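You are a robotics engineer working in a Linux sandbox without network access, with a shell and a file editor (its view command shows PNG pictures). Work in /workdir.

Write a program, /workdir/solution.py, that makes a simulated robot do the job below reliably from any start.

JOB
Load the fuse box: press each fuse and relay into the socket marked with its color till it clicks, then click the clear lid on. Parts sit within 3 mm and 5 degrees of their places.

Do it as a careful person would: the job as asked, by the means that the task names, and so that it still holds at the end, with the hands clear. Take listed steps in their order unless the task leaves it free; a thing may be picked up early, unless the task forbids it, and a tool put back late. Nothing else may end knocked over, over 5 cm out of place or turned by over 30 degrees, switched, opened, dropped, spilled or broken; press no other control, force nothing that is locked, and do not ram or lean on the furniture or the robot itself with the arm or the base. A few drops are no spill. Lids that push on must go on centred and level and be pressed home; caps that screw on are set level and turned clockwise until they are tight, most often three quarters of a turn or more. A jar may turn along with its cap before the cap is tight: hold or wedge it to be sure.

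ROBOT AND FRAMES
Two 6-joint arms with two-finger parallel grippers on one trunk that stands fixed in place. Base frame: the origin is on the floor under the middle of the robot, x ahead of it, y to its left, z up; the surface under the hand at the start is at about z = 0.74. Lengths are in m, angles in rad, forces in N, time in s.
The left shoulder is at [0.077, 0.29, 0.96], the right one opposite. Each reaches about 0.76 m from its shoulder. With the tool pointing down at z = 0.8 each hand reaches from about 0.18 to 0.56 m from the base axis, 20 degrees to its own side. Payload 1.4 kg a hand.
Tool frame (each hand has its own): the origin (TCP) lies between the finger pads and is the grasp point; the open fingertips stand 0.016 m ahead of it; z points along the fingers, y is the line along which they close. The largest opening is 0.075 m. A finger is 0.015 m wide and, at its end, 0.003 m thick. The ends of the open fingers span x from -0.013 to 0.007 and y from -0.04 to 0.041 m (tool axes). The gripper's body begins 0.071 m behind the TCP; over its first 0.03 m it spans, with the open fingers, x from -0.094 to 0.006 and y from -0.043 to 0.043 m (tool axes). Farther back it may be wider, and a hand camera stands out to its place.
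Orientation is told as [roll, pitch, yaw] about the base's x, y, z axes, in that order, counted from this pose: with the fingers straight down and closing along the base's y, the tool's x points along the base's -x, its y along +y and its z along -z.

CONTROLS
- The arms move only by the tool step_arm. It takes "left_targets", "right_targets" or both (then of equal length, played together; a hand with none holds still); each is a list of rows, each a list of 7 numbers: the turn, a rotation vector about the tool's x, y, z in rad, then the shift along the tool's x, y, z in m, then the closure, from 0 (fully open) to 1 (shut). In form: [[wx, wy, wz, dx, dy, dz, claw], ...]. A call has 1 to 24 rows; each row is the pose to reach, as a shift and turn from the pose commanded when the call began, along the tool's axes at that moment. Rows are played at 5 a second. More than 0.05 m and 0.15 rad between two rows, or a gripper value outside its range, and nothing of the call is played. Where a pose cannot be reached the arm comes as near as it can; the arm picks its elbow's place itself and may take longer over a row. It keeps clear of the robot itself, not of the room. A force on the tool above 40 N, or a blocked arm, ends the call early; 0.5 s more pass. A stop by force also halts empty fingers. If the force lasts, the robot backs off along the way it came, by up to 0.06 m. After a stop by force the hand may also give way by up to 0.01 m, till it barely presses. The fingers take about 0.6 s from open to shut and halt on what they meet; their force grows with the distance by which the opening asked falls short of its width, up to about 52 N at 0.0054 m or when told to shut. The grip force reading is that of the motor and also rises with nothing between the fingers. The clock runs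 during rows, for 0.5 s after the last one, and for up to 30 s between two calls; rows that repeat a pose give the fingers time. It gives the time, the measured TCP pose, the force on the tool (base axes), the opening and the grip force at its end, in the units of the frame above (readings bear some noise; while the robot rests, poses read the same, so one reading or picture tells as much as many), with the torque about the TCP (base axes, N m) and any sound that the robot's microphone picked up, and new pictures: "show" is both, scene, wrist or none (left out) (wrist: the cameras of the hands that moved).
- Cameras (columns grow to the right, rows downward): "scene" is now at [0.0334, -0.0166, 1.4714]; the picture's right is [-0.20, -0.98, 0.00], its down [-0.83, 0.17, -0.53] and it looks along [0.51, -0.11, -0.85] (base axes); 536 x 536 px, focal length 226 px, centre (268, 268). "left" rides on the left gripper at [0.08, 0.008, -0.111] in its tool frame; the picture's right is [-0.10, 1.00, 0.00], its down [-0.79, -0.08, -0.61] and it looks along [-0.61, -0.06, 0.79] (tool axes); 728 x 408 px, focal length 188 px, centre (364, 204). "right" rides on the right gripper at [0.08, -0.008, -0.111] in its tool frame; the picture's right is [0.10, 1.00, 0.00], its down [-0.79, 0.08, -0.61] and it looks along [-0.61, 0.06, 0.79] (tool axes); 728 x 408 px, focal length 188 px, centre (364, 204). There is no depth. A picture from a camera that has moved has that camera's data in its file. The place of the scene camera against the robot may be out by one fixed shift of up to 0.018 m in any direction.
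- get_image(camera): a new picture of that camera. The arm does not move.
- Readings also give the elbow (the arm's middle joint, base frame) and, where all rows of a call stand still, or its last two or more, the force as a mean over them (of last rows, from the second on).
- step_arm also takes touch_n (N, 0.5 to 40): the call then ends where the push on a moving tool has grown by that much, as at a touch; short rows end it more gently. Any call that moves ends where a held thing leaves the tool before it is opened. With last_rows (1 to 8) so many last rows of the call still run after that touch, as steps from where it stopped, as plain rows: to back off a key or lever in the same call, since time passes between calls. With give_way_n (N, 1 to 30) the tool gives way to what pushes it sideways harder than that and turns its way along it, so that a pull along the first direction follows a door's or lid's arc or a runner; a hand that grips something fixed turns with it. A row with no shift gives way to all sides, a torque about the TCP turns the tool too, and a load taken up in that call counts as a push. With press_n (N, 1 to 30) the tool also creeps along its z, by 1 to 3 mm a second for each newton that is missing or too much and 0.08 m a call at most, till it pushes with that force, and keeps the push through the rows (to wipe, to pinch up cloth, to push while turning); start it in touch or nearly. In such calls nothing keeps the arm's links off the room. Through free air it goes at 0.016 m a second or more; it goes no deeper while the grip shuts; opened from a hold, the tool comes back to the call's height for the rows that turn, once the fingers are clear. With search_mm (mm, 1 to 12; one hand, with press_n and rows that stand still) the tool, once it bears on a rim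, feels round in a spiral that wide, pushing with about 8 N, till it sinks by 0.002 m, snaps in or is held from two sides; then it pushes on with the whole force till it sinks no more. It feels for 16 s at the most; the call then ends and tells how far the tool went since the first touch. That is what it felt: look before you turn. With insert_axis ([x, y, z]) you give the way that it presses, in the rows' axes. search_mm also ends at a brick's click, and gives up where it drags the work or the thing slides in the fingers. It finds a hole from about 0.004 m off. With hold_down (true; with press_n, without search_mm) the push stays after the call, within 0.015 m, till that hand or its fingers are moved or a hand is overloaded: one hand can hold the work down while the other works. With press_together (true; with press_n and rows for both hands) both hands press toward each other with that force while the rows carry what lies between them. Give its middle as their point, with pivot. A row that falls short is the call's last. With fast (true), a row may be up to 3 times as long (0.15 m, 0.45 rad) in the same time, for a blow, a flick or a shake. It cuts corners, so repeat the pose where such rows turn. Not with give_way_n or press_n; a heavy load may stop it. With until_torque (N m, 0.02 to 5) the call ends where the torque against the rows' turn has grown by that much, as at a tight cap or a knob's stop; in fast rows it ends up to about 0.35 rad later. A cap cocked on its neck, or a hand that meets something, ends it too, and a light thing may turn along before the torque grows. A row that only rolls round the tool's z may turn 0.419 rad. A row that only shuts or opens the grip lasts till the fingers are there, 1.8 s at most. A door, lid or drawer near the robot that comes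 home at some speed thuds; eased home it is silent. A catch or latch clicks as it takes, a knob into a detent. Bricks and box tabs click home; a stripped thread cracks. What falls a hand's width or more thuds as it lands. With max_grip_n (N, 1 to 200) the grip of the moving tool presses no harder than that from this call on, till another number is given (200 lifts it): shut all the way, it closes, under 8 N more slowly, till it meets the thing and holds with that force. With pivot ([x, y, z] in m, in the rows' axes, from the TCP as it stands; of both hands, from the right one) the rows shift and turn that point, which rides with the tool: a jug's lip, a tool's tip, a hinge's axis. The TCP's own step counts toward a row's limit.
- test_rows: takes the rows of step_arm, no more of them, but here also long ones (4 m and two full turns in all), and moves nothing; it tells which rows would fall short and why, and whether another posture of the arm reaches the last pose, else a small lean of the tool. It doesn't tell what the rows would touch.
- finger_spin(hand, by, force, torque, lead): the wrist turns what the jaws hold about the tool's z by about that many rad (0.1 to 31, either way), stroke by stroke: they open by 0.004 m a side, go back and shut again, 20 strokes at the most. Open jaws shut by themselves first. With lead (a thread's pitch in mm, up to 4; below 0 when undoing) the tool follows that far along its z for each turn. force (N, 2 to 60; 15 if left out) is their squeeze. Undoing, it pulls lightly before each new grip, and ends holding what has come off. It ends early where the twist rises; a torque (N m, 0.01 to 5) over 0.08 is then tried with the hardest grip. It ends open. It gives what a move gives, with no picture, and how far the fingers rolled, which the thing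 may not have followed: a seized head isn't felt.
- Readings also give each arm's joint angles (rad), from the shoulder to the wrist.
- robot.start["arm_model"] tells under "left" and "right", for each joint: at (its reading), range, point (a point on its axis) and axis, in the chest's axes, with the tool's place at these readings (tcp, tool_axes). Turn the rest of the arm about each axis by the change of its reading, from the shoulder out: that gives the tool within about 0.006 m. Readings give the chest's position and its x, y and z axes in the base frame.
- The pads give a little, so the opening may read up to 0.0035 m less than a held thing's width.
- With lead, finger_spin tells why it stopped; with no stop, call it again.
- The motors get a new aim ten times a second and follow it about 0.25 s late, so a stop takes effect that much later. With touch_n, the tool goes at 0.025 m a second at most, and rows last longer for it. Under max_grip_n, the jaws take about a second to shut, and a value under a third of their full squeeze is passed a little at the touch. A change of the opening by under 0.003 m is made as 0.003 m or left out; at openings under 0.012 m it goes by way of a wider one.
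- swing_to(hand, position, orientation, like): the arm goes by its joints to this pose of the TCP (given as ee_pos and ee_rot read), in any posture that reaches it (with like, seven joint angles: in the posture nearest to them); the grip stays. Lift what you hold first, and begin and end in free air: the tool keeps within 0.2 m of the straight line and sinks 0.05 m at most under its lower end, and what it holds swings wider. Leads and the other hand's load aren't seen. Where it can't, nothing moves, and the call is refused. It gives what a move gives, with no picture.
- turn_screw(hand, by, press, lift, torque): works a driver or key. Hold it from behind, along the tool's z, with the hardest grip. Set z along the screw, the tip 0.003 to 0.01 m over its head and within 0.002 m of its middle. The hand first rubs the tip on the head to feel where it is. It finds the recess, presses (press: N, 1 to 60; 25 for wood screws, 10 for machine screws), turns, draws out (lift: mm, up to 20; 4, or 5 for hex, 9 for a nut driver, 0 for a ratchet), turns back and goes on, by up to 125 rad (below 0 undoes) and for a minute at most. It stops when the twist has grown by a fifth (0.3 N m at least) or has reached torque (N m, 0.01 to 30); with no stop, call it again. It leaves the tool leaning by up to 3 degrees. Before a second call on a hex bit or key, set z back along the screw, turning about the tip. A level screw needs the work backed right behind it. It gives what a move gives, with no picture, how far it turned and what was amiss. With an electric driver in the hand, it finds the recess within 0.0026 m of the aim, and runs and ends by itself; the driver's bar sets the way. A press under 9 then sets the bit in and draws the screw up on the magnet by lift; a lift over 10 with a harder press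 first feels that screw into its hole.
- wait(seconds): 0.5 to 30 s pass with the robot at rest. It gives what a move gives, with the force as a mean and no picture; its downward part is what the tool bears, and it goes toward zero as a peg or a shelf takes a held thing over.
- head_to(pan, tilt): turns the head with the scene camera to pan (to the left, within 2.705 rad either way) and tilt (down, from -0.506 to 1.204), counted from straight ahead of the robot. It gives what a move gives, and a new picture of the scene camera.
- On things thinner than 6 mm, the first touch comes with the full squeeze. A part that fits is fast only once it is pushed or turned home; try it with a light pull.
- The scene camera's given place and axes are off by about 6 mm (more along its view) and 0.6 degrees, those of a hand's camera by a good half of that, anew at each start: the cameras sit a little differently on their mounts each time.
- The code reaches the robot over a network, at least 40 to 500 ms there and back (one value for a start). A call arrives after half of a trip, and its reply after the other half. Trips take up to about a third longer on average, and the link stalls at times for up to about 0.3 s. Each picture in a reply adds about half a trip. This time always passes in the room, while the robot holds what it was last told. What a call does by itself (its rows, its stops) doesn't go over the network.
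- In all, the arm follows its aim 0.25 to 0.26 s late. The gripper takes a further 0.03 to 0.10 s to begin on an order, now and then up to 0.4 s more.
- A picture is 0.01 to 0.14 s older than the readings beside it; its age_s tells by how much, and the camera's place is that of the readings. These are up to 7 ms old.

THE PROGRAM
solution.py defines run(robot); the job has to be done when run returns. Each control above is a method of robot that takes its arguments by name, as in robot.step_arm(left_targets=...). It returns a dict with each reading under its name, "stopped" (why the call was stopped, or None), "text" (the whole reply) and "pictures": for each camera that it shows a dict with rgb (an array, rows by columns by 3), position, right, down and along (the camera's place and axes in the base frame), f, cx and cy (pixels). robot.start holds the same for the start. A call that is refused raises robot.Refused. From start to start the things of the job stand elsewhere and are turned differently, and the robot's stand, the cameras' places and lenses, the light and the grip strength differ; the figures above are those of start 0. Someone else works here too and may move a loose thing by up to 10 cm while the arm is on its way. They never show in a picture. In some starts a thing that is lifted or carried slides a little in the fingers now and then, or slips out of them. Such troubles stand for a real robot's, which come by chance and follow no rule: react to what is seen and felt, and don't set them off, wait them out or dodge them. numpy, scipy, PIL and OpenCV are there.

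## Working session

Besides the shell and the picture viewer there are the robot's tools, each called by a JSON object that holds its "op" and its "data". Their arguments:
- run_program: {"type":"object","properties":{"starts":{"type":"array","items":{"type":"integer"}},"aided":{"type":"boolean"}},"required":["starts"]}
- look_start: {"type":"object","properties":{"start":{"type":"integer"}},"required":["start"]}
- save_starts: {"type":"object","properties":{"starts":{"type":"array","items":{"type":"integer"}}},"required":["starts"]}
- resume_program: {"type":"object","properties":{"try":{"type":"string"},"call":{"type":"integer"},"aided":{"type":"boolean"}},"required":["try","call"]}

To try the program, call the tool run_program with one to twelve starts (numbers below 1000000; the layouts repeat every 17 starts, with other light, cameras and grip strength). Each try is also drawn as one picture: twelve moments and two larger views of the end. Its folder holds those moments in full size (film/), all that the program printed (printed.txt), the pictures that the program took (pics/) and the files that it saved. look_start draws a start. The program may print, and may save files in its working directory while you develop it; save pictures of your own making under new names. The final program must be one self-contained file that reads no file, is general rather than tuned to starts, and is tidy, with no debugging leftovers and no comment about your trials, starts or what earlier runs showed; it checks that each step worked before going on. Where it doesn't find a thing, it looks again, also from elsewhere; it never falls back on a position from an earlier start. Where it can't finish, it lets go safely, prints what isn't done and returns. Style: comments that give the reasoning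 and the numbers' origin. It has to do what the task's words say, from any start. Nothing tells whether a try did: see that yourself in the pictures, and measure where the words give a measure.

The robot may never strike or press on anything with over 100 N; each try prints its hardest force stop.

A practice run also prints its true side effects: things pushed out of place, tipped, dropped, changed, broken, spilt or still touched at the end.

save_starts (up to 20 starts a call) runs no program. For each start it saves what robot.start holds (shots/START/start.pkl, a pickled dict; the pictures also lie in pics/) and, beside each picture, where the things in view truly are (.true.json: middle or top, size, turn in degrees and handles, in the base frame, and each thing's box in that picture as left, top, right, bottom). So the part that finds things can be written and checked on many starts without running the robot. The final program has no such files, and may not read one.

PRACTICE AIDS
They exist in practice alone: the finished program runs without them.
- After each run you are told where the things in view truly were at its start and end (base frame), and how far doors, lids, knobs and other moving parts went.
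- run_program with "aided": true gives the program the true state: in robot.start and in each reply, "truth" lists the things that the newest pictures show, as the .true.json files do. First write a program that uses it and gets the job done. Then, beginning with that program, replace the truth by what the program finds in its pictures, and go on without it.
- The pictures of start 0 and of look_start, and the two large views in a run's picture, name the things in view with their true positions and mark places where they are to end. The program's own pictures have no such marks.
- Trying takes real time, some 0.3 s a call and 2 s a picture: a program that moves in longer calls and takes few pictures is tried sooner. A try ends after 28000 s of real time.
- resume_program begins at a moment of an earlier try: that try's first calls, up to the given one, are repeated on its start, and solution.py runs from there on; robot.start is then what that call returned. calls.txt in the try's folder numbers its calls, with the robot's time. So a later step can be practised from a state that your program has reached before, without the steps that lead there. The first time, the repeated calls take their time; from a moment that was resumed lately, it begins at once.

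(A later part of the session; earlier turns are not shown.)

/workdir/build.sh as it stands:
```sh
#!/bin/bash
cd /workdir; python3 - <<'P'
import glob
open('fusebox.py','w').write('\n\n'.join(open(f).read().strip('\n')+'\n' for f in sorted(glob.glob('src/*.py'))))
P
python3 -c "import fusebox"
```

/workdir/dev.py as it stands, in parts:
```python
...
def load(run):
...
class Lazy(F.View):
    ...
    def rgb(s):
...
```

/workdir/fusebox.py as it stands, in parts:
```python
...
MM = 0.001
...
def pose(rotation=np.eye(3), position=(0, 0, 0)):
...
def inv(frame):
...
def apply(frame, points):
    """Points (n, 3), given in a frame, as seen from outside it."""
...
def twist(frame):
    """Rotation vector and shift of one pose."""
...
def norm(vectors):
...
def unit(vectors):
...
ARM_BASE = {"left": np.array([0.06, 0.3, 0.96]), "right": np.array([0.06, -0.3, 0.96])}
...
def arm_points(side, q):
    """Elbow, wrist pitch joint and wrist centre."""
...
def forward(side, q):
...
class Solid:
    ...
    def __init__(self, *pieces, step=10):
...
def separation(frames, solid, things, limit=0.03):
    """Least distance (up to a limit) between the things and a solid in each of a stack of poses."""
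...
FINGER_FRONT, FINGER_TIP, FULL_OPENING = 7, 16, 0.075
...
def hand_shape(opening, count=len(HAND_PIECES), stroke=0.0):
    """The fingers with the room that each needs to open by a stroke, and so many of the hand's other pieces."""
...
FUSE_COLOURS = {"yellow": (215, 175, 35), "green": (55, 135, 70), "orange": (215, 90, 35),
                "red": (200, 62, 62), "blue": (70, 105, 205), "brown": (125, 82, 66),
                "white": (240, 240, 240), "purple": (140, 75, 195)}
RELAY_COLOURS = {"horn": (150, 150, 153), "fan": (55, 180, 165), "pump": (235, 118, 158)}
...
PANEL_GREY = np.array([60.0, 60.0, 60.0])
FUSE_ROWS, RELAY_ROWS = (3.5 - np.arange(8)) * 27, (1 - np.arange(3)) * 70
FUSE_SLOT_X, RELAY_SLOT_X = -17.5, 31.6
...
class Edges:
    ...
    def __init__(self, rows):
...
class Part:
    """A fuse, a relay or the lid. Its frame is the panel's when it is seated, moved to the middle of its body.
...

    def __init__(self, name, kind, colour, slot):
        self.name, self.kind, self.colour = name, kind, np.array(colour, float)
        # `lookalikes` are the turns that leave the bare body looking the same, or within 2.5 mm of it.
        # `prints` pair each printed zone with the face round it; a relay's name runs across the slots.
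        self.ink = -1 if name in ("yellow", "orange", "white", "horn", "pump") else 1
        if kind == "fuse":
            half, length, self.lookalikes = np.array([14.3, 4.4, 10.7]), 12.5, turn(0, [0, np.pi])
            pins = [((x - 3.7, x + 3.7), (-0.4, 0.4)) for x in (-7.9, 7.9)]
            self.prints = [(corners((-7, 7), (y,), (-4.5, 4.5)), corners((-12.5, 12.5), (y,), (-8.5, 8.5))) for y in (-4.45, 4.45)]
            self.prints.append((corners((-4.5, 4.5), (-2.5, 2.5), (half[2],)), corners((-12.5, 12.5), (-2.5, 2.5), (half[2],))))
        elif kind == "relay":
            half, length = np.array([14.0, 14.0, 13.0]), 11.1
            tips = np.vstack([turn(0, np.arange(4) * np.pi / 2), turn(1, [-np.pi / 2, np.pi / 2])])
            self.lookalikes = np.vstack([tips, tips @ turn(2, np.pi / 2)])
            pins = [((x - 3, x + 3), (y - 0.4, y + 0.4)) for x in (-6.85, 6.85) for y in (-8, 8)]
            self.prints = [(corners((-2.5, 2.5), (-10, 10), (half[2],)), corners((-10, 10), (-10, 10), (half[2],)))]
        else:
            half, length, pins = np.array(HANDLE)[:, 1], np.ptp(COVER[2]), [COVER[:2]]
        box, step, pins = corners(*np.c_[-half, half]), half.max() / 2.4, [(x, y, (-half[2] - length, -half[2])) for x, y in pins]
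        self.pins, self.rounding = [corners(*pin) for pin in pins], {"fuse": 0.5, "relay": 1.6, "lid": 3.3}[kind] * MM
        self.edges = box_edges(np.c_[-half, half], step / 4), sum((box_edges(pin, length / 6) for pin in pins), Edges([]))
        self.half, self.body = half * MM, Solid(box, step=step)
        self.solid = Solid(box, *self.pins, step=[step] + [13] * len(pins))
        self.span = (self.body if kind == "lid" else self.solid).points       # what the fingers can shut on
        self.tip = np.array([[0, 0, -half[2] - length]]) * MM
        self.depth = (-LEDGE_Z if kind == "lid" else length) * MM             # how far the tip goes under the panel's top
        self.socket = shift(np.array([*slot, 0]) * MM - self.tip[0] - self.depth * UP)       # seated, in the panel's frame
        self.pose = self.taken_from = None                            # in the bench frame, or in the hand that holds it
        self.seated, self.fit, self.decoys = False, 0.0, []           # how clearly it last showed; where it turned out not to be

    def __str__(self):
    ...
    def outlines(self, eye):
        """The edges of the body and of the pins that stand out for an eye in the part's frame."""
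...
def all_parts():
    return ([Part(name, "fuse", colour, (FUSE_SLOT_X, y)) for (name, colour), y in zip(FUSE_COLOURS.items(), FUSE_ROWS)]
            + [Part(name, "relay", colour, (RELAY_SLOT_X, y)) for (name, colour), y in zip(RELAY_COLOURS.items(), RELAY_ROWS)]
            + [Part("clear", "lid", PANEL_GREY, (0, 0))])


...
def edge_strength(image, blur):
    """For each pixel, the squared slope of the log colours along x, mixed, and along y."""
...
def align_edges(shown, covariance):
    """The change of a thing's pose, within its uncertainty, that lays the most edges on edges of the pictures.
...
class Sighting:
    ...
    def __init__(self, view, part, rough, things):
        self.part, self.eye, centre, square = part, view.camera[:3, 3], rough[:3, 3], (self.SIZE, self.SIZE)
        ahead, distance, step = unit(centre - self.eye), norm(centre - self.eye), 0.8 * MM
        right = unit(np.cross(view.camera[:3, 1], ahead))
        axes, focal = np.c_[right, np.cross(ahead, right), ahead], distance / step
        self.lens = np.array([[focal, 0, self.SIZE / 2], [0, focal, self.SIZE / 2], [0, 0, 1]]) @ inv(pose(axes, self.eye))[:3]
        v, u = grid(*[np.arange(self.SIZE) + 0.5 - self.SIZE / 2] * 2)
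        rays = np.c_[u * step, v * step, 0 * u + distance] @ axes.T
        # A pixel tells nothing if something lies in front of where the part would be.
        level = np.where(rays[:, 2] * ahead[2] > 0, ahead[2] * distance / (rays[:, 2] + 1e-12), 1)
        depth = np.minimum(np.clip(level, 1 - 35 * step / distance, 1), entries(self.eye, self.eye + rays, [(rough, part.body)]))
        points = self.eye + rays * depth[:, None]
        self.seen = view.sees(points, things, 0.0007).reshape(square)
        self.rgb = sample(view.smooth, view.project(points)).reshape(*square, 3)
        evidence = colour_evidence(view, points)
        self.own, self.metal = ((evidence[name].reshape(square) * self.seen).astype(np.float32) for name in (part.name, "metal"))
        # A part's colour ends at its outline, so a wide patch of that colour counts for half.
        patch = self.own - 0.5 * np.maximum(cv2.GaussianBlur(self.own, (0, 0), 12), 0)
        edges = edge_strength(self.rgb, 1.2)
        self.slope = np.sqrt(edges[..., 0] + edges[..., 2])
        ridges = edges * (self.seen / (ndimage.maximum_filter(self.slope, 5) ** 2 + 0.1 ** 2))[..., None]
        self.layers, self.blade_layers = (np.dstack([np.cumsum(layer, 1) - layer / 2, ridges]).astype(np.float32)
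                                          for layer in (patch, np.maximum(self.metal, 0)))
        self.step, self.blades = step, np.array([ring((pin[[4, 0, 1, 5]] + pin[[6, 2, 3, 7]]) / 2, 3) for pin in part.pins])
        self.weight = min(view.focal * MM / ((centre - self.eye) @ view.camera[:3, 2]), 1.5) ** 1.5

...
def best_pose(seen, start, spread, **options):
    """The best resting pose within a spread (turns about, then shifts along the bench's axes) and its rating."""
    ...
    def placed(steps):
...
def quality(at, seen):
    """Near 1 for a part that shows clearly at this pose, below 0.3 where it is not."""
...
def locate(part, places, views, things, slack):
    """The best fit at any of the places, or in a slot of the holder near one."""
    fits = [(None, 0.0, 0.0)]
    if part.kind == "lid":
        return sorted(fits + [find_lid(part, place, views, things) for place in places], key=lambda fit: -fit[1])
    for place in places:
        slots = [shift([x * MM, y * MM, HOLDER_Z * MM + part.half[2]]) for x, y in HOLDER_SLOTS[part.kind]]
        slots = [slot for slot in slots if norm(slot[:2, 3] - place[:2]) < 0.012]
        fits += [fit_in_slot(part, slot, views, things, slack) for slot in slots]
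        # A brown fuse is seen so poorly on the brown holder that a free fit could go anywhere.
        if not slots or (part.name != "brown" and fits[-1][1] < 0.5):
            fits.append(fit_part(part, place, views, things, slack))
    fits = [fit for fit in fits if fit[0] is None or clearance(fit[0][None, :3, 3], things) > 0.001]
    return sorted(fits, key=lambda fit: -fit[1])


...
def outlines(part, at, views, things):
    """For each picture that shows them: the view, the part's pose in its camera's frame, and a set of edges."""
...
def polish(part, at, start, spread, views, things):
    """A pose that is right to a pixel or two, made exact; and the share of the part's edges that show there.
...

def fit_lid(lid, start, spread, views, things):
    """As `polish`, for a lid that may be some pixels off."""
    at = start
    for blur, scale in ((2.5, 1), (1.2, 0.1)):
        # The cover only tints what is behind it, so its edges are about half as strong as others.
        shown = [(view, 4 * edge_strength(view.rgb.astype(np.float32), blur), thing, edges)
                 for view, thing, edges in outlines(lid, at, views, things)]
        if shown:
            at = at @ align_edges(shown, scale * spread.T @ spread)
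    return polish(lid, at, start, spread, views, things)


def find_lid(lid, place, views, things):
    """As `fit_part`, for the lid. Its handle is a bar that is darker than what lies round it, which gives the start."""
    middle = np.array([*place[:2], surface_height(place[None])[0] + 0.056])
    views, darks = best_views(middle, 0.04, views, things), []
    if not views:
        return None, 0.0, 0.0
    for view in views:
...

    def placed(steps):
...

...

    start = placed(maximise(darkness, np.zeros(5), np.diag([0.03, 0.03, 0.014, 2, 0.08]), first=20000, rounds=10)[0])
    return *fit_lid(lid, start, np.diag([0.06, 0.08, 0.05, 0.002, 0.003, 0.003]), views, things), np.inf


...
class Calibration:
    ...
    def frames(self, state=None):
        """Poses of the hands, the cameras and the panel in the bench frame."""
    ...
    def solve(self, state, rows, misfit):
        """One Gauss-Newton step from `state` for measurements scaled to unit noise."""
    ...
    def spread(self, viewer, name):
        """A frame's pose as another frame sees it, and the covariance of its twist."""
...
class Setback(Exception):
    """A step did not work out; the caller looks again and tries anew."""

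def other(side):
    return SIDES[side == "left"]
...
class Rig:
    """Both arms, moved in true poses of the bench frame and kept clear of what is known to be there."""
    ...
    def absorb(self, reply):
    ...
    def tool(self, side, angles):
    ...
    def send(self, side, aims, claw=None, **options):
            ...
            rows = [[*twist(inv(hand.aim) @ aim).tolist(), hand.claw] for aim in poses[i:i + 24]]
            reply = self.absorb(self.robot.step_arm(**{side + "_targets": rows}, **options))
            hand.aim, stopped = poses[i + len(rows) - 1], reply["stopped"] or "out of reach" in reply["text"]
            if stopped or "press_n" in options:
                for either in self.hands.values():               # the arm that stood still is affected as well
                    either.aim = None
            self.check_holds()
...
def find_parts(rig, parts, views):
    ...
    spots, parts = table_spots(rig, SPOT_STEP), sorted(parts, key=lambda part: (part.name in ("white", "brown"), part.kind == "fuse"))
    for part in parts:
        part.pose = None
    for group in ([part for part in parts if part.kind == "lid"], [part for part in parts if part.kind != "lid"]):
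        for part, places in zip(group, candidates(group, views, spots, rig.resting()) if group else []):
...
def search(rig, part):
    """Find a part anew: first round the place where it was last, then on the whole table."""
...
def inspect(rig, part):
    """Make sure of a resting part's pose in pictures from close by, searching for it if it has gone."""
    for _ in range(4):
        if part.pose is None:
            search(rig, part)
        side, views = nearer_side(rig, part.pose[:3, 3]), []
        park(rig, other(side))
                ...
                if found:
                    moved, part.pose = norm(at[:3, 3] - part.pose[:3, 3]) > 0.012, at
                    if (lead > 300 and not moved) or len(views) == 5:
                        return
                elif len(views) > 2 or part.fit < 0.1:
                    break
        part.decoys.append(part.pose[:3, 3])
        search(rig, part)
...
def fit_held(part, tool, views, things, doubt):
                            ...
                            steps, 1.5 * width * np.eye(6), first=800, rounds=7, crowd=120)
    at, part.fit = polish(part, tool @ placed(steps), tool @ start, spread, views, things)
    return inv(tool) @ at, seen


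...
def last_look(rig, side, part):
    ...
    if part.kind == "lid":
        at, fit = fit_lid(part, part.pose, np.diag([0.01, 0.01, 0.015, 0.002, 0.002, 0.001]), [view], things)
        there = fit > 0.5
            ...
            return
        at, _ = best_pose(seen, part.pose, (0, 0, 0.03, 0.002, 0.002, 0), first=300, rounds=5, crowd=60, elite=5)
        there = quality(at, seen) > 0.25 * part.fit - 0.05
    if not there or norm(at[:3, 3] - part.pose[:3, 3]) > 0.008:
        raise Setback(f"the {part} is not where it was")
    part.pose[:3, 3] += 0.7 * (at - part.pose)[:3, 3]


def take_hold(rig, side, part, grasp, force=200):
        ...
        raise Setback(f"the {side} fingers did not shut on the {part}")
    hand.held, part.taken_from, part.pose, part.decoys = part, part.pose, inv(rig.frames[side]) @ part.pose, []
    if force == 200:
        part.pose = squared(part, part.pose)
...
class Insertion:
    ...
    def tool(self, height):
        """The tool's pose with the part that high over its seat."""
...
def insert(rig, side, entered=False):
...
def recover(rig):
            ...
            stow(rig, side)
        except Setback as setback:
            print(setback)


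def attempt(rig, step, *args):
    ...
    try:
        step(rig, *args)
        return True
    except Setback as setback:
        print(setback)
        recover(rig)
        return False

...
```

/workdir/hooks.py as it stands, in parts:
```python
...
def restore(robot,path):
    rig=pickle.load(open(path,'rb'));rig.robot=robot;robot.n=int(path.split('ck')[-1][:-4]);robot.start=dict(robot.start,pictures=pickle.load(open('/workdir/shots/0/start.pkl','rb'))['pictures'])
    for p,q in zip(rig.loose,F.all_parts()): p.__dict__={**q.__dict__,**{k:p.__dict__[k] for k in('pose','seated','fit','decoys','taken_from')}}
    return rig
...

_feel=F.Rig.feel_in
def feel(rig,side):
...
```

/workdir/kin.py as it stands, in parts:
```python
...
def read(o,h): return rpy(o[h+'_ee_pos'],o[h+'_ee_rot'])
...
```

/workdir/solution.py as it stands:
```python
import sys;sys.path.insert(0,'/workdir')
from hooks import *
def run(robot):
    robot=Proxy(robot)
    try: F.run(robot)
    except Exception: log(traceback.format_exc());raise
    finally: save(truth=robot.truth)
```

```bash
cd /workdir; ls runs/024_start47 | grep -v "^ck" ; ls runs/024_start47/film | head -20; cat runs/024_start47/printed.txt | head; du -sh runs; df -h . | tail -1; cat > t/fin.py <<'E'
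import sys;sys.path.insert(0,'/workdir')
from dev import *
P={str(p):p for p in F.all_parts()}
for d in sorted(glob.glob('runs/'+sys.argv[1])):
    T=pickle.load(open(d+'/log.pkl','rb'))['truth'];o=np.array(T['black fuse panel']['centre'])+[0,0,.02];s=d[-7:]+' p%s/%s '%(T['black fuse panel']['yaw'],T['black fuse panel']['tilt'])
    for k,p in P.items():
        t=T.get({'fuse':p.name+' maxi fuse','relay':p.name+' relay','lid':'fuse box lid'}[p.kind])
        c=F.apply(p.socket,np.array([[0,0,(p.tip[0,2]+p.half[2])/2]]))[0];e=(np.array(t['centre'])-o-c)*1e3
        s+=' %s %.1f %.1f t%d|'%(p.name[:2],F.norm(e[:2]),e[2],t['tilt'])
    print(s)
E
./py t/fin.py '024*'
```

```text
calls.txt
film
film.png
log.pkl
log.txt
pics
printed.txt
solution.py
00_0s.png
01_61s.png
02_117s.png
03_194s.png
04_275s.png
05_452s.png
06_626s.png
07_910s.png
08_1066s.png
09_1318s.png
10_1543s.png
11_1851s.png
the pump relay slipped out of the right hand
the left fingers came down on something beside the white fuse
the left fingers came down on something beside the blue fuse
the left fingers came down on something beside the blue fuse
the left fingers came down on something beside the blue fuse
the orange fuse is not where it was
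All fuses and relays are in, and the lid is on.
3.1G	runs
/dev/vda        252G  4.8G   77G   6% /
start40 p-90.0/0  ye 0.7 0.6 t0| gr 1.6 0.6 t0| or 0.7 0.6 t1| re 0.7 0.6 t0| bl 0.7 0.6 t0| br 0.7 0.6 t0| wh 0.7 0.6 t0| pu 0.7 0.6 t0| ho 0.6 0.6 t1| fa 0.6 0.6 t2| pu 0.6 0.6 t1| cl 0.0 -0.0 t0|
start41 p-90.0/0  ye 0.7 0.6 t0| gr 0.7 0.6 t0| or 0.7 0.6 t1| re 0.7 0.6 t1| bl 0.7 0.6 t0| br 0.7 0.6 t0| wh 1.6 0.6 t0| pu 1.6 0.6 t0| ho 0.4 0.6 t1| fa 0.6 0.6 t0| pu 0.6 0.6 t1| cl 0.0 -0.0 t0|
start42 p-90.0/0  ye 1.6 0.6 t1| gr 1.6 0.6 t1| or 1.6 0.6 t0| re 0.7 0.6 t1| bl 1.6 0.6 t0| br 0.7 0.6 t2| wh 0.7 0.6 t1| pu 1.6 0.6 t1| ho 0.6 0.6 t1| fa 0.6 0.6 t1| pu 0.6 0.6 t2| cl 0.0 -0.0 t0|
start43 p-90.0/0  ye 0.7 0.6 t1| gr 1.6 0.6 t0| or 0.7 0.6 t0| re 0.7 0.6 t1| bl 1.6 0.6 t0| br 1.6 0.6 t0| wh 1.6 0.6 t1| pu 1.6 0.6 t0| ho 0.6 0.6 t1| fa 0.6 0.6 t1| pu 0.6 0.6 t1| cl 0.0 -0.0 t0|
start44 p-90.0/0  ye 271.7 -55.5 t90| gr 0.7 0.6 t0| or 0.7 0.6 t1| re 0.7 0.6 t1| bl 0.7 0.6 t1| br 0.7 0.6 t1| wh 0.7 0.6 t0| pu 0.7 0.6 t0| ho 0.6 0.6 t1| fa 0.6 0.6 t2| pu 0.6 0.6 t0| cl 309.0 -30.0 t0|
start45 p-90.0/0  ye 0.7 0.6 t1| gr 1.6 0.6 t0| or 0.7 0.6 t1| re 0.7 0.6 t1| bl 0.7 0.6 t2| br 0.7 0.6 t0| wh 0.7 0.6 t1| pu 0.7 0.6 t0| ho 1.6 0.6 t1| fa 0.6 0.6 t0| pu 0.6 0.6 t2| cl 0.0 -0.0 t0|
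start46 p-90.0/0  ye 0.7 0.6 t0| gr 1.6 0.6 t0| or 0.7 0.6 t1| re 0.7 0.6 t0| bl 0.7 0.6 t0| br 1.6 0.6 t0| wh 1.6 0.6 t0| pu 1.6 0.6 t0| ho 1.6 0.6 t0| fa 0.6 0.6 t1| pu 1.6 0.6 t1| cl 0.0 -0.0 t0|
start47 p-90.0/0  ye 0.7 0.6 t1| gr 0.7 0.6 t0| or 0.7 0.6 t0| re 0.7 0.6 t1| bl 0.7 0.6 t0| br 0.7 0.6 t0| wh 0.7 0.6 t1| pu 0.7 1.6 t1| ho 0.6 0.6 t1| fa 0.4 0.6 t2| pu 0.4 0.6 t1| cl 0.0 -0.0 t0|
start48 p-90.0/0  ye 0.7 0.6 t0| gr 0.7 0.6 t1| or 1.6 0.6 t1| re 1.6 0.6 t0| bl 0.7 0.6 t0| br 1.6 0.6 t0| wh 1.6 0.6 t1| pu 0.7 0.6 t1| ho 1.6 0.6 t2| fa 1.6 0.6 t1| pu 0.6 0.6 t1| cl 0.0 -0.0 t0|
start49 p-90.0/0  ye 0.7 0.6 t0| gr 0.7 1.6 t0| or 0.7 0.6 t1| re 0.7 0.6 t1| bl 0.7 0.6 t0| br 0.7 0.6 t0| wh 0.7 1.6 t2| pu 0.7 0.6 t1| ho 1.6 0.6 t0| fa 1.6 0.6 t1| pu 1.6 0.6 t1| cl 0.0 -0.0 t0|
start50 p-90.0/0  ye 0.7 0.6 t1| gr 0.7 0.6 t0| or 0.7 0.6 t1| re 0.7 0.6 t1| bl 0.7 0.6 t1| br 0.7 0.6 t0| wh 0.7 0.6 t1| pu 1.6 0.6 t1| ho 0.6 0.6 t1| fa 0.6 0.6 t1| pu 1.6 0.6 t0| cl 0.0 -0.0 t0|
start55 p-90.0/0  ye 1.6 0.6 t0| gr 0.7 0.6 t0| or 0.7 0.6 t0| re 0.7 0.6 t1| bl 0.7 1.6 t2| br 0.7 0.6 t0| wh 0.7 0.6 t1| pu 0.7 0.6 t1| ho 0.6 0.6 t2| fa 0.6 0.6 t1| pu 0.6 0.6 t1| cl 0.0 -0.0 t0|
```

```bash
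cd /workdir; for k in "47 purple" "49 green" "49 white" "55 blue"; do set -- $k; grep -B5 "SEATED $2" runs/024_start$1/log.txt | cut -c1-170; echo; done; for d in runs/024*; do echo -n "$(grep -c 'heard: snap' $d/log.txt)/$(grep -c SEATED $d/log.txt) "; done; grep -h -o "heard: [a-z ,]*" runs/024*/log.txt | sort | uniq -c
```

```text
[119 298] ! stopped in row 2 (right hand): it sank and bears again, or is held from two sides; the commanded pose is now the measured one []
[120 299]    FEEL at[-17. -95.   6.] e[ 0.2 -0.1  0.1] tilt 1.4/2 [0.7 0.5 0. ] False
[121 300] ! None ['heard: snap']
[121 300]    push 6 at[-17. -94.   5.] e[-0.   0.7 -0.8] tilt 0.1/2 [-2.3 -0.4  6.2]
[124 302]   measure#3 d [-0.2 -0.1 -0. ] [0.1 0.3 0.7] at[-16. -95.   5.] e[ 1.   0.4 -1.1] tilt 0.3/2 0.86 0.87
[126 307]  SEATED purple fuse at[-17. -95.   4.] e[-0.2  0.3 -1.5] tilt 0.0/1

[565 1253]    push 3 at[-18.  68.  13.] e[ 1.2 -0.4 -1. ] tilt 0.1/0 [ 1.2 -0.8  5.2]
[566 1270] new keys {'stopped in row 2 (right hand)': 'it sank and bears again, or is held from two sides; the commanded pose is now the measured one'}
[566 1270] ! stopped in row 2 (right hand): it sank and bears again, or is held from two sides; the commanded pose is now the measured one ['heard: snap']
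[567 1271]    FEEL at[-16.  67.   6.] e[ 2.  -0.8  0.1] tilt 0.9/1 [ 0.2  0.9 -0.2] False
[570 1272]   measure#31 d [-0.2 -0.6 -0. ] [-0.2  0.2  0.8] at[-16.  68.   5.] e[ 2.3 -0.4 -0.9] tilt 1.0/0 0.78 0.86
[572 1277]  SEATED green fuse at[-17.  67.   4.] e[ 0.9 -0.6 -1.5] tilt 0.0/0

[275 626] new keys {'the right tool went since the first touch': [0.0006, 0.0, -0.0048]}
[276 627]    FEEL at[-16. -68.   8.] e[ 1.2 -0.3  0.4] tilt 0.6/3 [-1.  -0.2  0.4] False
[278 630] ! None ['heard: snap']
[278 630]    push 11 at[-18. -68.   4.] e[-0.9  0.2 -1.8] tilt 0.2/3 [-0.1 -1.2 11.5]
[281 631]   measure#11 d [ 0.2  0.4 -0.2] [ 0.1  0.1 -0.5] at[-17. -68.   6.] e[ 0.3 -0.  -0.4] tilt 0.5/3 0.87 0.90
[283 636]  SEATED white fuse at[-17. -68.   4.] e[-0.3 -0.6 -1.5] tilt 0.0/3

[363 778]    push 3 at[-18. -14.  13.] e[ 1.2  0.1 -0.7] tilt 0.1/2 [-0.1  0.9  5.7]
[364 793] new keys {'stopped in row 2 (right hand)': 'it sank and bears again, or is held from two sides; the commanded pose is now the measured one'}
[364 793] ! stopped in row 2 (right hand): it sank and bears again, or is held from two sides; the commanded pose is now the measured one ['heard: snap']
[365 794]    FEEL at[-16. -14.   6.] e[ 1.6  0.3 -0. ] tilt 1.0/1 [-0.6 -0.6  0.6] False
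[368 796]   measure#19 d [ 0.2 -0.8  0. ] [-0.1  0.   0.2] at[-16. -14.   5.] e[ 0.9  0.1 -0.9] tilt 0.7/2 0.72 0.93
[370 800]  SEATED blue fuse at[-17. -14.   4.] e[-0.3  0.3 -1.5] tilt 0.0/2

12/12 12/12 12/12 12/12 10/10 12/12 12/12 12/12 12/12 12/12 12/12 12/12     142 heard: snap
```

```bash
cd /workdir; cat > t/gap.py <<'E'
import sys;sys.path.insert(0,'/workdir')
from dev import *
def shapes(side,q,op):
    out=[(F.forward(side,q),F.hand_shape(op))]
    joints=[F.ARM_BASE[side]]+F.arm_points(side,q)
    for a,b in zip(joints,joints[1:3]):
        across=F.unit(np.cross(F.UP,joints[3]-joints[0]))
        out.append((F.pose(np.c_[np.cross(across,F.unit(b-a)),across,F.unit(b-a)],a),F.LINK))
    return out
res=[]
for d in sorted(glob.glob('runs/'+sys.argv[1])):
    L=pickle.load(open(d+'/log.pkl','rb'));q={}
    for s in L.get('sends',[]):
        q[s['side']]=s['q']
        if len(q)<2: continue
        side=s['side'];o=F.other(side);T=F.forward(side,s['aims'][-1])
        if F.norm(T[:3,3]-F.forward(o,q[o])[:3,3])>.45: continue
        a,b=shapes(side,s['aims'][-1],.03),shapes(o,q[o],.03)
        g=[F.separation(T[None],F.BODY,[(b[0][0],F.BODY)],.1)[0],F.separation(T[None],F.BODY,b[1:],.1)[0],F.separation(b[0][0][None],F.BODY,a[1:],.1)[0]]
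        res.append((min(g),d[-7:],s['n'],side,np.array(g)*1e3,s['lost'],s['held']))
res.sort(key=lambda r:r[0])
for r in res[:14]: print(r[1:])
print([r[1:] for r in res if r[1]=='start46' and 686<=r[2]<=691])
E
./py t/gap.py '024*'
```

```text
('start40', 594, 'right', array([ -3.6,  65.2, 100. ]), False, None)
('start40', 595, 'right', array([ -3.6,  65.2, 100. ]), False, None)
('start40', 596, 'left', array([ -1.4, 100. ,  72.7]), False, None)
('start42', 387, 'right', array([  6. ,  91.2, 100. ]), False, None)
('start40', 593, 'right', array([ 11.6,  76.7, 100. ]), False, None)
('start48', 515, 'right', array([14.3, 48.4, 41.4]), False, None)
('start44', 105, 'right', array([14.6, 68.2, 77.7]), False, None)
('start44', 106, 'right', array([14.6, 67. , 68. ]), False, None)
('start44', 107, 'right', array([14.6, 67. , 68. ]), False, None)
('start44', 249, 'right', array([14.6, 83.1, 66.8]), False, None)
('start44', 250, 'right', array([14.6, 83.1, 66.8]), False, None)
('start47', 440, 'right', array([ 15.2,  78.8, 100. ]), False, None)
('start44', 102, 'right', array([ 15.3,  76.7, 100. ]), False, None)
('start46', 501, 'right', array([16.2, 90.9, 99.7]), False, None)
[('start46', 687, 'left', array([ 56.8,  47.1, 100. ]), False, None), ('start46', 690, 'right', array([ 60. , 100. ,  49.5]), True, 'clear')]
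```

```bash
cd /workdir; cat t/me.py; ./py t/me.py 024_start48 20 21 22; sed -n 108,118p runs/024_start48/log.txt | cut -c1-200
```

```text
# show measure events: run dir, event numbers
from dev import *
def rect(v,c,half=.036,N=300,gamma=.7):
    eye=v.camera[:3,3];ah=F.unit(c-eye);d=F.norm(c-eye);up=F.UP if abs(ah[2])<.95 else np.array([1.,0,0]);r=F.unit(np.cross(ah,up));dn=np.cross(ah,r)
    b,a=F.grid(*[(np.arange(N)+.5-N/2)/N*2*half]*2);P=c+a[:,None]*r+b[:,None]*dn;u=(v.project(P)-.5).astype(np.float32).reshape(N,N,2)
    im=cv2.remap(v.rgb,u,None,cv2.INTER_CUBIC);im=(255*(im/255.)**gamma).astype(np.uint8)
    def px(Q): q=(Q-eye)@np.c_[r,dn,ah];return q[:,:2]/q[:,2:]*d/half*N/2+N/2-.5
    return im,px
def ov(v,at,p,lines=True,**k):
    im,px=rect(v,F.apply(at,np.array([[0,0,-.005]]))[0],**k)
    if lines:
      for b,col in [(p.body.box,(255,255,255))]+[(q,(255,255,0)) for q in p.pins]:
        cv2.polylines(im,[cv2.convexHull((16*px(F.apply(at,b))).astype(np.int32))],True,col,1,cv2.LINE_AA,4)
    return im
if __name__=='__main__':
    P={p.name:p for p in F.all_parts()};ims=[]
    for k in sys.argv[1:]:
        if '_' in k: L=load(glob.glob('runs/%s'%k)[0]);V=L['views'];continue
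        e=L['events'][int(k)];p=P[e['name']]
        for i in e['views']:
            ims+=[ov(V[i],e['tool']@e['after'],p,lines=l) for l in(False,True)];cv2.putText(ims[-2],'#%s %s'%(k,V[i].side),(2,14),0,.5,(255,255,0),1)
    sheet(ims,4)
[418 866]    push 16 at[-18. -14.   1.] e[-1.2 -1.  -4.1] tilt 0.4/0 [ 0.5  1.  18.3]
[421 867]   measure#19 d [-0.  -1.2 -0. ] [ 0.1  0.2 -0.3] at[-17. -13.   4.] e[ 0.3 -0.2 -0.7] tilt 1.4/0 0.72 0.90
[423 871]  SEATED blue fuse at[-17. -14.   4.] e[-0.1 -0.6 -0.5] tilt 0.0/0
[428 882] INSPECT fan relay v107-108 q0.32 at[-231.  220.  -41.] e[0.4 0.1 0. ] tilt 90.0/90
[428 882]  pick left w28 s8 m3.4 y[-1.  0.  0.] z[-0. -1. -0.] p[ 0.  4. -6.] ()
[436 896]  picked w26.9 at[-232.  221.   -5.] e[ 1.3 -0.2 -0.1] tilt 90.0/90
[442 908]   measure#20 d [ 0.4  3.3 -0. ] [-0.6 -0.1  0.1] at[-133.  172.   24.] e[ 1.3 -0.5 -0.8] tilt 66.7/70 0.95 0.00
[442 908]   reorient [1 0 0 0 0 1] [[186, 67], [-107, 16], [0, -109]]
[445 914]    take w26.9
[447 918]  passed w26.9 [ 4. -0. 20.] [-0.3  0.  -0.9] at[-132.  172.   24.] e[ 0.7 -0.2 -1. ] tilt 66.5/70
[454 936]   measure#21 d [ 0.8  9.1 -1.5] [ 0.8  0.2 -0.9] at[29. -0. 30.] e[-1.2  0.5  1. ] tilt 9.5/3 0.63 0.90
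```

View /workdir/v/a.png

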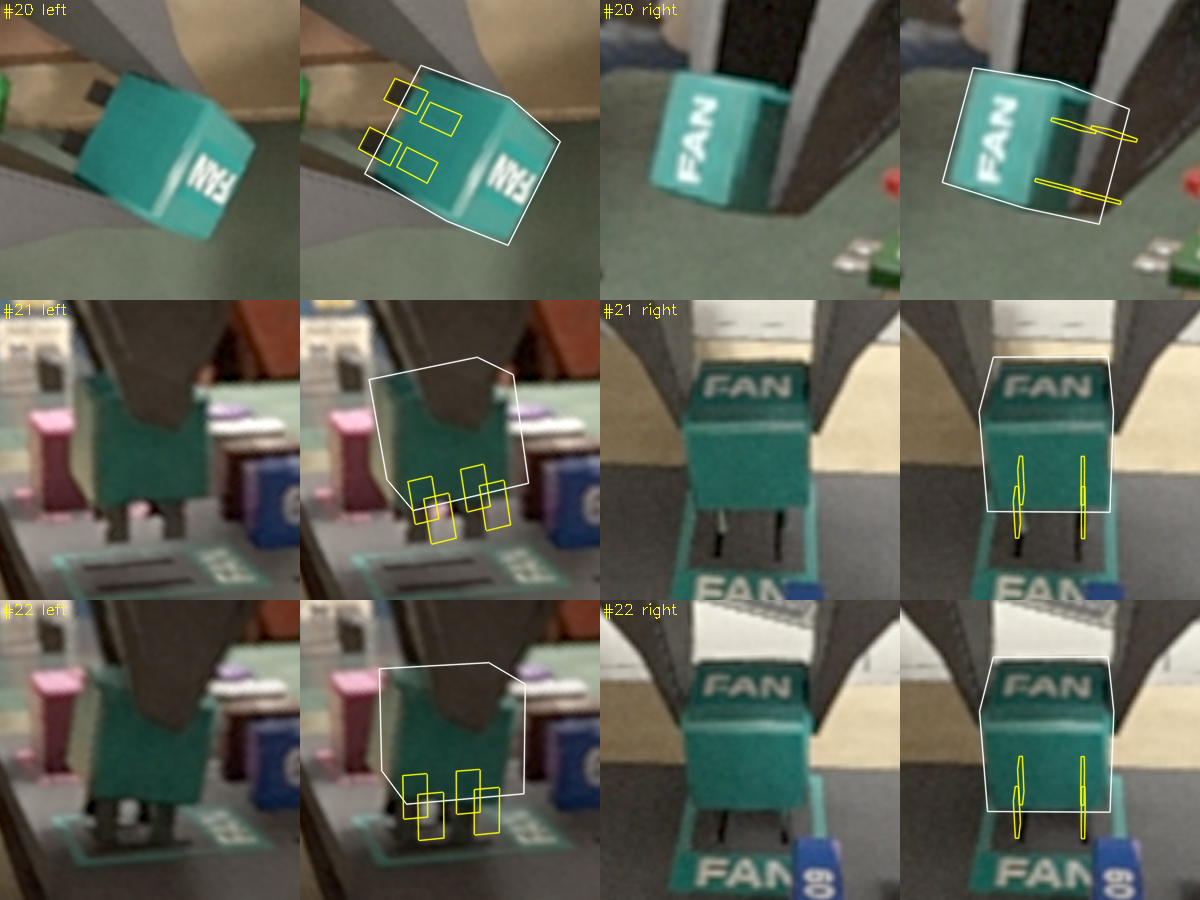

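```bash
cd /workdir; ls -t t | head -14; cat > t/hv.py <<'E'
# evaluate held-part hypotheses on logged measure events
import sys;sys.path.insert(0,'/workdir')
from dev import *
P={p.name:p for p in F.all_parts()};out=[]
for d in sorted(glob.glob('runs/'+sys.argv[1]))[int(sys.argv[2])::2]:
    L=load(d);V=L['views']
    for k,e in enumerate(L['events']):
        if e['kind']!='measure' or e['name']=='clear' or e['true'] is None: continue
        p=P[e['name']];views=[V[i] for i in e['views']];tool=e['tool'];start=e['before'];doubt=e['doubt']
        things=[(np.eye(4),F.FIXTURES),(np.eye(4),F.LEAFLET)]+[(a,P[n].solid) for n,a in views[-1].parts.items() if n!=p.name and a is not None]
        sigma=doubt*np.array([0.025,0.06,0.025,0.002,0.0007/doubt,0.002]);spread=sigma[:,None]*np.kron(np.eye(2),start[:3,:3])
        H={'old':F.polish(p,tool@e['after'],tool@start,spread,views,things),'start':F.polish(p,tool@start,tool@start,spread,views,things)}
        shown=[(v,F.edge_strength(v.rgb.astype(np.float32),1.2),th,ed) for v,th,ed in F.outlines(p,tool@start,views,things)]
        if shown: H['edge']=F.polish(p,tool@start@F.align_edges(shown,spread.T@spread),tool@start,spread,views,things)
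        out.append(dict(run=d[-7:],k=k,name=p.name,H=H,true=e['true'],start=tool@start,spread=spread,doubt=doubt))
        for v in views: v.__dict__['rgb']=None
pickle.dump(out,open('v/hv%s.pkl'%sys.argv[2],'wb'))
E
(time ./py t/hv.py '024*' 0 & ./py t/hv.py '024*' 1; wait) 2>&1 | tail -5
```

```text
gap.py
fin.py
v168.py
lv.py
dr2.py
dr.py
fp.py
pl3.py
pl2.py
db2.py
sd.py
db.py
var.py
mev.py

real	1m15.188s
user	1m13.506s
sys	0m0.762s
```

```bash
cd /workdir; cat > t/hv2.py <<'E'
import sys;sys.path.insert(0,'/workdir')
from dev import *
P={p.name:p for p in F.all_parts()};R=sum((pickle.load(open('v/hv%d.pkl'%i,'rb')) for i in (0,1)),[])
def err(r,at):
    p=P[r['name']];c=F.apply(at,np.array([[0,0,(p.tip[0,2]+p.half[2])/2]]))[0]
    return F.norm(c-r['true']['c']-[.001,0,-.0005])*1e3,abs(np.degrees(np.arccos(min(at[2,2],1)))-r['true']['tilt'])
def cost(r,at): return (np.linalg.solve(r['spread'].T,F.twist(F.inv(r['start'])@at))**2).sum()
def rep(n,f):
    E=np.array([err(r,f(r)) for r in R]);print('%-14s'%n,'pos mean %.2f p99 %.1f max %.1f >2.5:%d | tilt mean %.2f p99 %.1f max %.1f >4:%d'%(E[:,0].mean(),np.percentile(E[:,0],99),E[:,0].max(),(E[:,0]>2.5).sum(),E[:,1].mean(),np.percentile(E[:,1],99),E[:,1].max(),(E[:,1]>4).sum()))
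print(len(R))
for k in R[0]['H']: rep(k,lambda r:r['H'].get(k,r['H']['old'])[0])
for ks in (['old','start'],['old','edge'],['old','start','edge']):
  for b in (0,.03,.06):
    rep('+'.join(k[0] for k in ks)+str(b),lambda r:max([(r['H'][k][1]+b*(k=='old'),i,r['H'][k][0]) for i,k in enumerate(ks) if k in r['H']])[2])
print('share',np.percentile([r['H']['old'][1] for r in R],[1,5,25,50,75]).round(2)*100)
for r in R:
    e=err(r,r['H']['old'][0])
    if e[0]>2.5 or e[1]>4: print(r['run'],r['k'],r['name'],r['doubt'],*['%s %.1f %.1f s%.2f c%.0f|'%(k,*err(r,a),s,cost(r,a)) for k,(a,s) in r['H'].items()])
E
./py t/hv2.py
```

```text
525
old            pos mean 0.85 p99 3.2 max 4.6 >2.5:9 | tilt mean 0.87 p99 3.4 max 8.5 >4:5
start          pos mean 0.87 p99 3.6 max 7.4 >2.5:9 | tilt mean 0.88 p99 6.8 max 9.1 >4:8
edge           pos mean 0.95 p99 4.9 max 12.5 >2.5:18 | tilt mean 0.93 p99 6.3 max 10.4 >4:9
o+s0           pos mean 0.84 p99 2.6 max 4.5 >2.5:6 | tilt mean 0.84 p99 3.1 max 8.5 >4:4
o+s0.03        pos mean 0.84 p99 3.1 max 4.6 >2.5:7 | tilt mean 0.85 p99 3.3 max 8.5 >4:4
o+s0.06        pos mean 0.84 p99 3.1 max 4.6 >2.5:7 | tilt mean 0.86 p99 3.3 max 8.5 >4:4
o+e0           pos mean 0.83 p99 2.6 max 4.6 >2.5:6 | tilt mean 0.81 p99 2.8 max 8.4 >4:1
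o+e0.03        pos mean 0.83 p99 2.6 max 4.6 >2.5:6 | tilt mean 0.82 p99 2.9 max 8.4 >4:1
o+e0.06        pos mean 0.83 p99 2.6 max 4.6 >2.5:6 | tilt mean 0.82 p99 2.9 max 8.4 >4:1
o+s+e0         pos mean 0.83 p99 2.6 max 4.5 >2.5:6 | tilt mean 0.79 p99 2.8 max 8.4 >4:1
o+s+e0.03      pos mean 0.83 p99 2.6 max 4.6 >2.5:6 | tilt mean 0.82 p99 2.9 max 8.4 >4:1
o+s+e0.06      pos mean 0.83 p99 2.6 max 4.6 >2.5:6 | tilt mean 0.82 p99 2.9 max 8.4 >4:1
share [67. 76. 86. 91. 95.]
start42 33 green 1.5 old 3.2 8.4 s0.85 c3| start 1.5 0.6 s0.78 c0| edge 6.5 8.2 s0.63 c12|
start48 21 fan 2.0 old 2.7 6.4 s0.71 c2| start 0.9 0.5 s0.94 c1| edge 1.0 0.3 s0.94 c1|
start48 22 fan 1.0 old 3.5 7.9 s0.72 c1| start 3.5 8.0 s0.74 c1| edge 0.6 1.4 s0.86 c8|
start48 23 fan 1.0 old 2.3 8.4 s0.65 c0| start 2.3 8.3 s0.65 c0| edge 1.4 1.2 s0.87 c9|
start48 24 fan 1.0 old 1.9 8.5 s0.73 c0| start 1.9 8.6 s0.73 c0| edge 1.2 1.4 s0.94 c9|
start41 7 pump 1.0 old 3.2 1.3 s0.80 c3| start 1.1 1.9 s0.64 c0| edge 3.2 1.4 s0.76 c3|
start43 8 white 1.5 old 4.6 0.4 s0.81 c0| start 4.5 0.2 s0.83 c0| edge 4.2 0.4 s0.80 c0|
start45 42 yellow 1.0 old 2.7 1.6 s0.90 c1| start 1.3 1.8 s0.85 c0| edge 2.7 1.6 s0.90 c1|
start55 7 pump 1.0 old 3.5 0.5 s0.57 c3| start 0.6 0.4 s0.67 c0| edge 0.9 2.0 s0.78 c1|
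start55 23 fan 1.0 old 3.4 2.0 s0.84 c4| start 1.9 0.5 s0.73 c1| edge 3.6 2.4 s0.85 c4|
start55 39 horn 1.0 old 3.3 0.9 s0.63 c3| start 1.8 1.2 s0.64 c0| edge 3.3 0.1 s0.74 c3|
```

```bash
cd /workdir; cp -r src src_bak_024; python3 - <<'E'
import re
def sub(f,a,b,n=1):
    s=open('src/'+f).read();assert s.count(a)>=1,(f,a);assert n==0 or s.count(a)==n,(f,a,s.count(a));open('src/'+f,'w').write(s.replace(a,b))
sub('37_lid.py','''def fit_lid(lid, start, spread, views, things):
    """As `polish`, for a lid that may be some pixels off."""
    at = start
    for blur, scale in ((2.5, 1), (1.2, 0.1)):
        # The cover only tints what is behind it, so its edges are about half as strong as others.
        shown = [(view, 4 * edge_strength(view.rgb.astype(np.float32), blur), thing, edges)
                 for view, thing, edges in outlines(lid, at, views, things)]
        if shown:
            at = at @ align_edges(shown, scale * spread.T @ spread)
    return polish(lid, at, start, spread, views, things)
''','''def fit_outline(part, start, spread, views, things):
    """As `polish`, for a part that may be some pixels off."""
    # The lid's long edges are matched coarsely first. It only tints what is behind it, so they are half as strong.
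    stages, gain = (((2.5, 1), (1.2, 0.1)), 4) if part.kind == "lid" else (((1.2, 1),), 1)
    at = start
    for blur, scale in stages:
        shown = [(view, gain * edge_strength(view.rgb.astype(np.float32), blur), thing, edges)
                 for view, thing, edges in outlines(part, at, views, things)]
        if shown:
            at = at @ align_edges(shown, scale * spread.T @ spread)
    return polish(part, at, start, spread, views, things)
''')
sub('37_lid.py','*fit_lid(','*fit_outline(')
sub('80_steps.py','''    if part.kind == "lid":
        at, part.fit = fit_lid(part, tool @ start, spread, views, things)
        return inv(tool) @ at, []
''','''    by_edges, share = fit_outline(part, tool @ start, spread, views, things)
    if part.kind == "lid":
        return inv(tool) @ by_edges, []
''')
sub('80_steps.py','''    at, part.fit = polish(part, tool @ placed(steps), tool @ start, spread, views, things)
    return inv(tool) @ at, seen
''','''    # Colour can be fooled by a face that glares, and edges by what lies behind; the better outline wins.
    by_colour, colour_share = polish(part, tool @ placed(steps), tool @ start, spread, views, things)
    return inv(tool) @ (by_edges if share > colour_share + 0.02 else by_colour), seen
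''')
sub('80_steps.py','at, fit = fit_lid(','at, fit = fit_outline(')
sub('80_steps.py','''        at, _ = best_pose(seen, part.pose, (0, 0, 0.03, 0.002, 0.002, 0), first=300, rounds=5, crowd=60, elite=5)
        there = quality(at, seen) > 0.25 * part.fit - 0.05
    if not there or norm(at[:3, 3] - part.pose[:3, 3]) > 0.008:
        raise Setback(f"the {part} is not where it was")
    part.pose[:3, 3] += 0.7 * (at - part.pose)[:3, 3]
''','''        at, _ = best_pose(seen, part.pose, (0, 0, 0.03, 0.003, 0.003, 0), first=500, rounds=5, crowd=60, elite=5)
        there = quality(at, seen) > 0.25 * part.fit - 0.05
    # One picture in the hand's own shade can mislead, so it does not overrule close looks that agree twice.
    change = (at - part.pose)[:3, 3]
    if there and norm(change) < (0.008 if part.visits < 2 else 0.012):
        part.pose[:3, 3] += 0.7 * change
    elif part.visits < 2:
        raise Setback(f"the {part} is not where it was")
''')
sub('80_steps.py','''    hand.held, part.taken_from, part.pose, part.decoys = part, part.pose, inv(rig.frames[side]) @ part.pose, []
''','''    hand.held, part.taken_from, part.pose = part, part.pose, inv(rig.frames[side]) @ part.pose
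    part.visits, part.decoys = 0, []
''')
sub('20_equipment.py','''        self.seated, self.fit, self.decoys = False, 0.0, []           # how clearly it last showed; where it turned out not to be
''','''        self.seated, self.fit = False, 0.0                            # how clearly it last showed
        self.visits, self.decoys = 0, []                              # times found at this place; where it turned out not to be
''')
sub('20_equipment.py','''    def __init__(self, name, kind, colour, slot):
        self.name, self.kind, self.colour = name, kind, np.array(colour, float)
''','''    def __init__(self, name, kind, slot):
        self.name, self.kind = name, kind
''')
sub('20_equipment.py','''    return ([Part(name, "fuse", colour, (FUSE_SLOT_X, y)) for (name, colour), y in zip(FUSE_COLOURS.items(), FUSE_ROWS)]
            + [Part(name, "relay", colour, (RELAY_SLOT_X, y)) for (name, colour), y in zip(RELAY_COLOURS.items(), RELAY_ROWS)]
            + [Part("clear", "lid", PANEL_GREY, (0, 0))])''','''    return ([Part(name, "fuse", (FUSE_SLOT_X, y)) for name, y in zip(FUSE_COLOURS, FUSE_ROWS)]
            + [Part(name, "relay", (RELAY_SLOT_X, y)) for name, y in zip(RELAY_COLOURS, RELAY_ROWS)]
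            + [Part("clear", "lid", (0, 0))])''')
sub('35_parts.py','''min(view.focal * MM / ((centre - self.eye) @ view.camera[:3, 2]), 1.5) ** 1.5''','''np.clip(view.focal * MM / ((centre - self.eye) @ view.camera[:3, 2]), 0, 1.5) ** 1.5''')
sub('60_survey.py','''    for part in parts:
        part.pose = None
''','''    for part in parts:
        part.pose, part.visits = None, 0
''')
sub('60_survey.py','''    for _ in range(4):
        if part.pose is None:
            search(rig, part)
        side, views''','''    if part.pose is not None and part.visits >= 4:
        # What has resisted four tries at one place may only look like the part.
        part.decoys.append(part.pose[:3, 3])
        part.pose = None
    for _ in range(4):
        if part.pose is None:
            search(rig, part)
        side, views''')
sub('60_survey.py','''                    moved, part.pose = norm(at[:3, 3] - part.pose[:3, 3]) > 0.012, at
                    if (lead > 300 and not moved) or len(views) == 5:
                        return
''','''                    moved, part.pose = norm(at[:3, 3] - part.pose[:3, 3]) > 0.012, at
                    part.visits *= not moved
                    if (lead > 300 and not moved) or len(views) == 5:
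                        part.visits += 1
                        return
''')
sub('90_job.py','''    try:
        step(rig, *args)
        return True
    except Setback as setback:
        print(setback)
''','''    try:
        if any(hand.held for hand in rig.hands.values()):
            raise Setback("a hand is not free")
        step(rig, *args)
        return True
    except rig.TROUBLES as trouble:
        print(trouble)
''')
sub('90_job.py','''        except Setback as setback:
            print(setback)
''','''        except rig.TROUBLES as trouble:
            print(trouble)
''')
sub('90_job.py','rig.TROUBLES','TROUBLES',0)
sub('50_motion.py','''def other(side):''','''TROUBLES = (Setback, ValueError, IndexError, cv2.error)       # the last three: a fit breaks down on a bad picture


def other(side):''')
sub('50_motion.py','''            reply = self.absorb(self.robot.step_arm(**{side + "_targets": rows}, **options))
''','''            try:
                reply = self.absorb(self.robot.step_arm(**{side + "_targets": rows}, **options))
            except self.robot.Refused as refusal:
                raise Setback(f"a move of the {side} arm was refused: {refusal}") from refusal
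''')
E
grep -n "\.force\b" src/*.py; sed -i "s/('pose','seated','fit','decoys','taken_from')/('pose','seated','fit','decoys','taken_from','visits') if k in p.__dict__/" hooks.py; ./build.sh; python3 -m pyflakes fusebox.py 2>&1 | head
```

```text
src/50_motion.py:32:        self.claw, self.opening, self.force, self.push, self.joints = 0.0, FULL_OPENING, np.zeros(3), 0.0, None
src/50_motion.py:57:            hand.opening, hand.force, hand.joints = reply[side + "_width"], np.array(reply[side + "_force"]), reply[side + "_joint angles"]
python3.13: No module named pyflakes
```

```bash
cd /workdir; python3 - <<'E'
def sub(f,a,b,n=1):
    s=open(f).read();assert s.count(a)>=1,(f,a);assert n==0 or s.count(a)==n,(f,a,s.count(a));open(f,'w').write(s.replace(a,b))
sub('src/50_motion.py','''        self.claw, self.opening, self.force, self.push, self.joints = 0.0, FULL_OPENING, np.zeros(3), 0.0, None
        self.held, self.cast = None, np.zeros(2)      # the part in it; its camera's colour cast''','''        self.claw, self.push = 0.0, 0.0   # the closure and the downward push (N) last asked for
        self.opening, self.joints = FULL_OPENING, None
        self.held, self.cast = None, np.zeros(2)      # the part in it; its camera's colour cast''')
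sub('src/50_motion.py','''hand.opening, hand.force, hand.joints = reply[side + "_width"], np.array(reply[side + "_force"]), reply[side + "_joint angles"]''','''hand.opening, hand.joints = reply[side + "_width"], reply[side + "_joint angles"]''')
sub('hooks.py','''_feel=F.Rig.feel_in''','''_abs=F.Rig.absorb
def absorb(rig,reply):
    for s,h in rig.hands.items(): h.force=np.array(reply[s+'_force'])
    return _abs(rig,reply)
F.Rig.absorb=absorb
_feel=F.Rig.feel_in''')
E
./build.sh; awk 'length>120' fusebox.py | wc -l;  awk 'length>130' fusebox.py | wc -l; wc fusebox.py; python3 -c "import black" ; python3 -c "import autopep8"; cp fusebox.py solution.py
```

```text
62
15
  2251  15102 119664 fusebox.py
Traceback (most recent call last):
  File "<string>", line 1, in <module>
    import black
ModuleNotFoundError: No module named 'black'
Traceback (most recent call last):
  File "<string>", line 1, in <module>
    import autopep8
ModuleNotFoundError: No module named 'autopep8'
```

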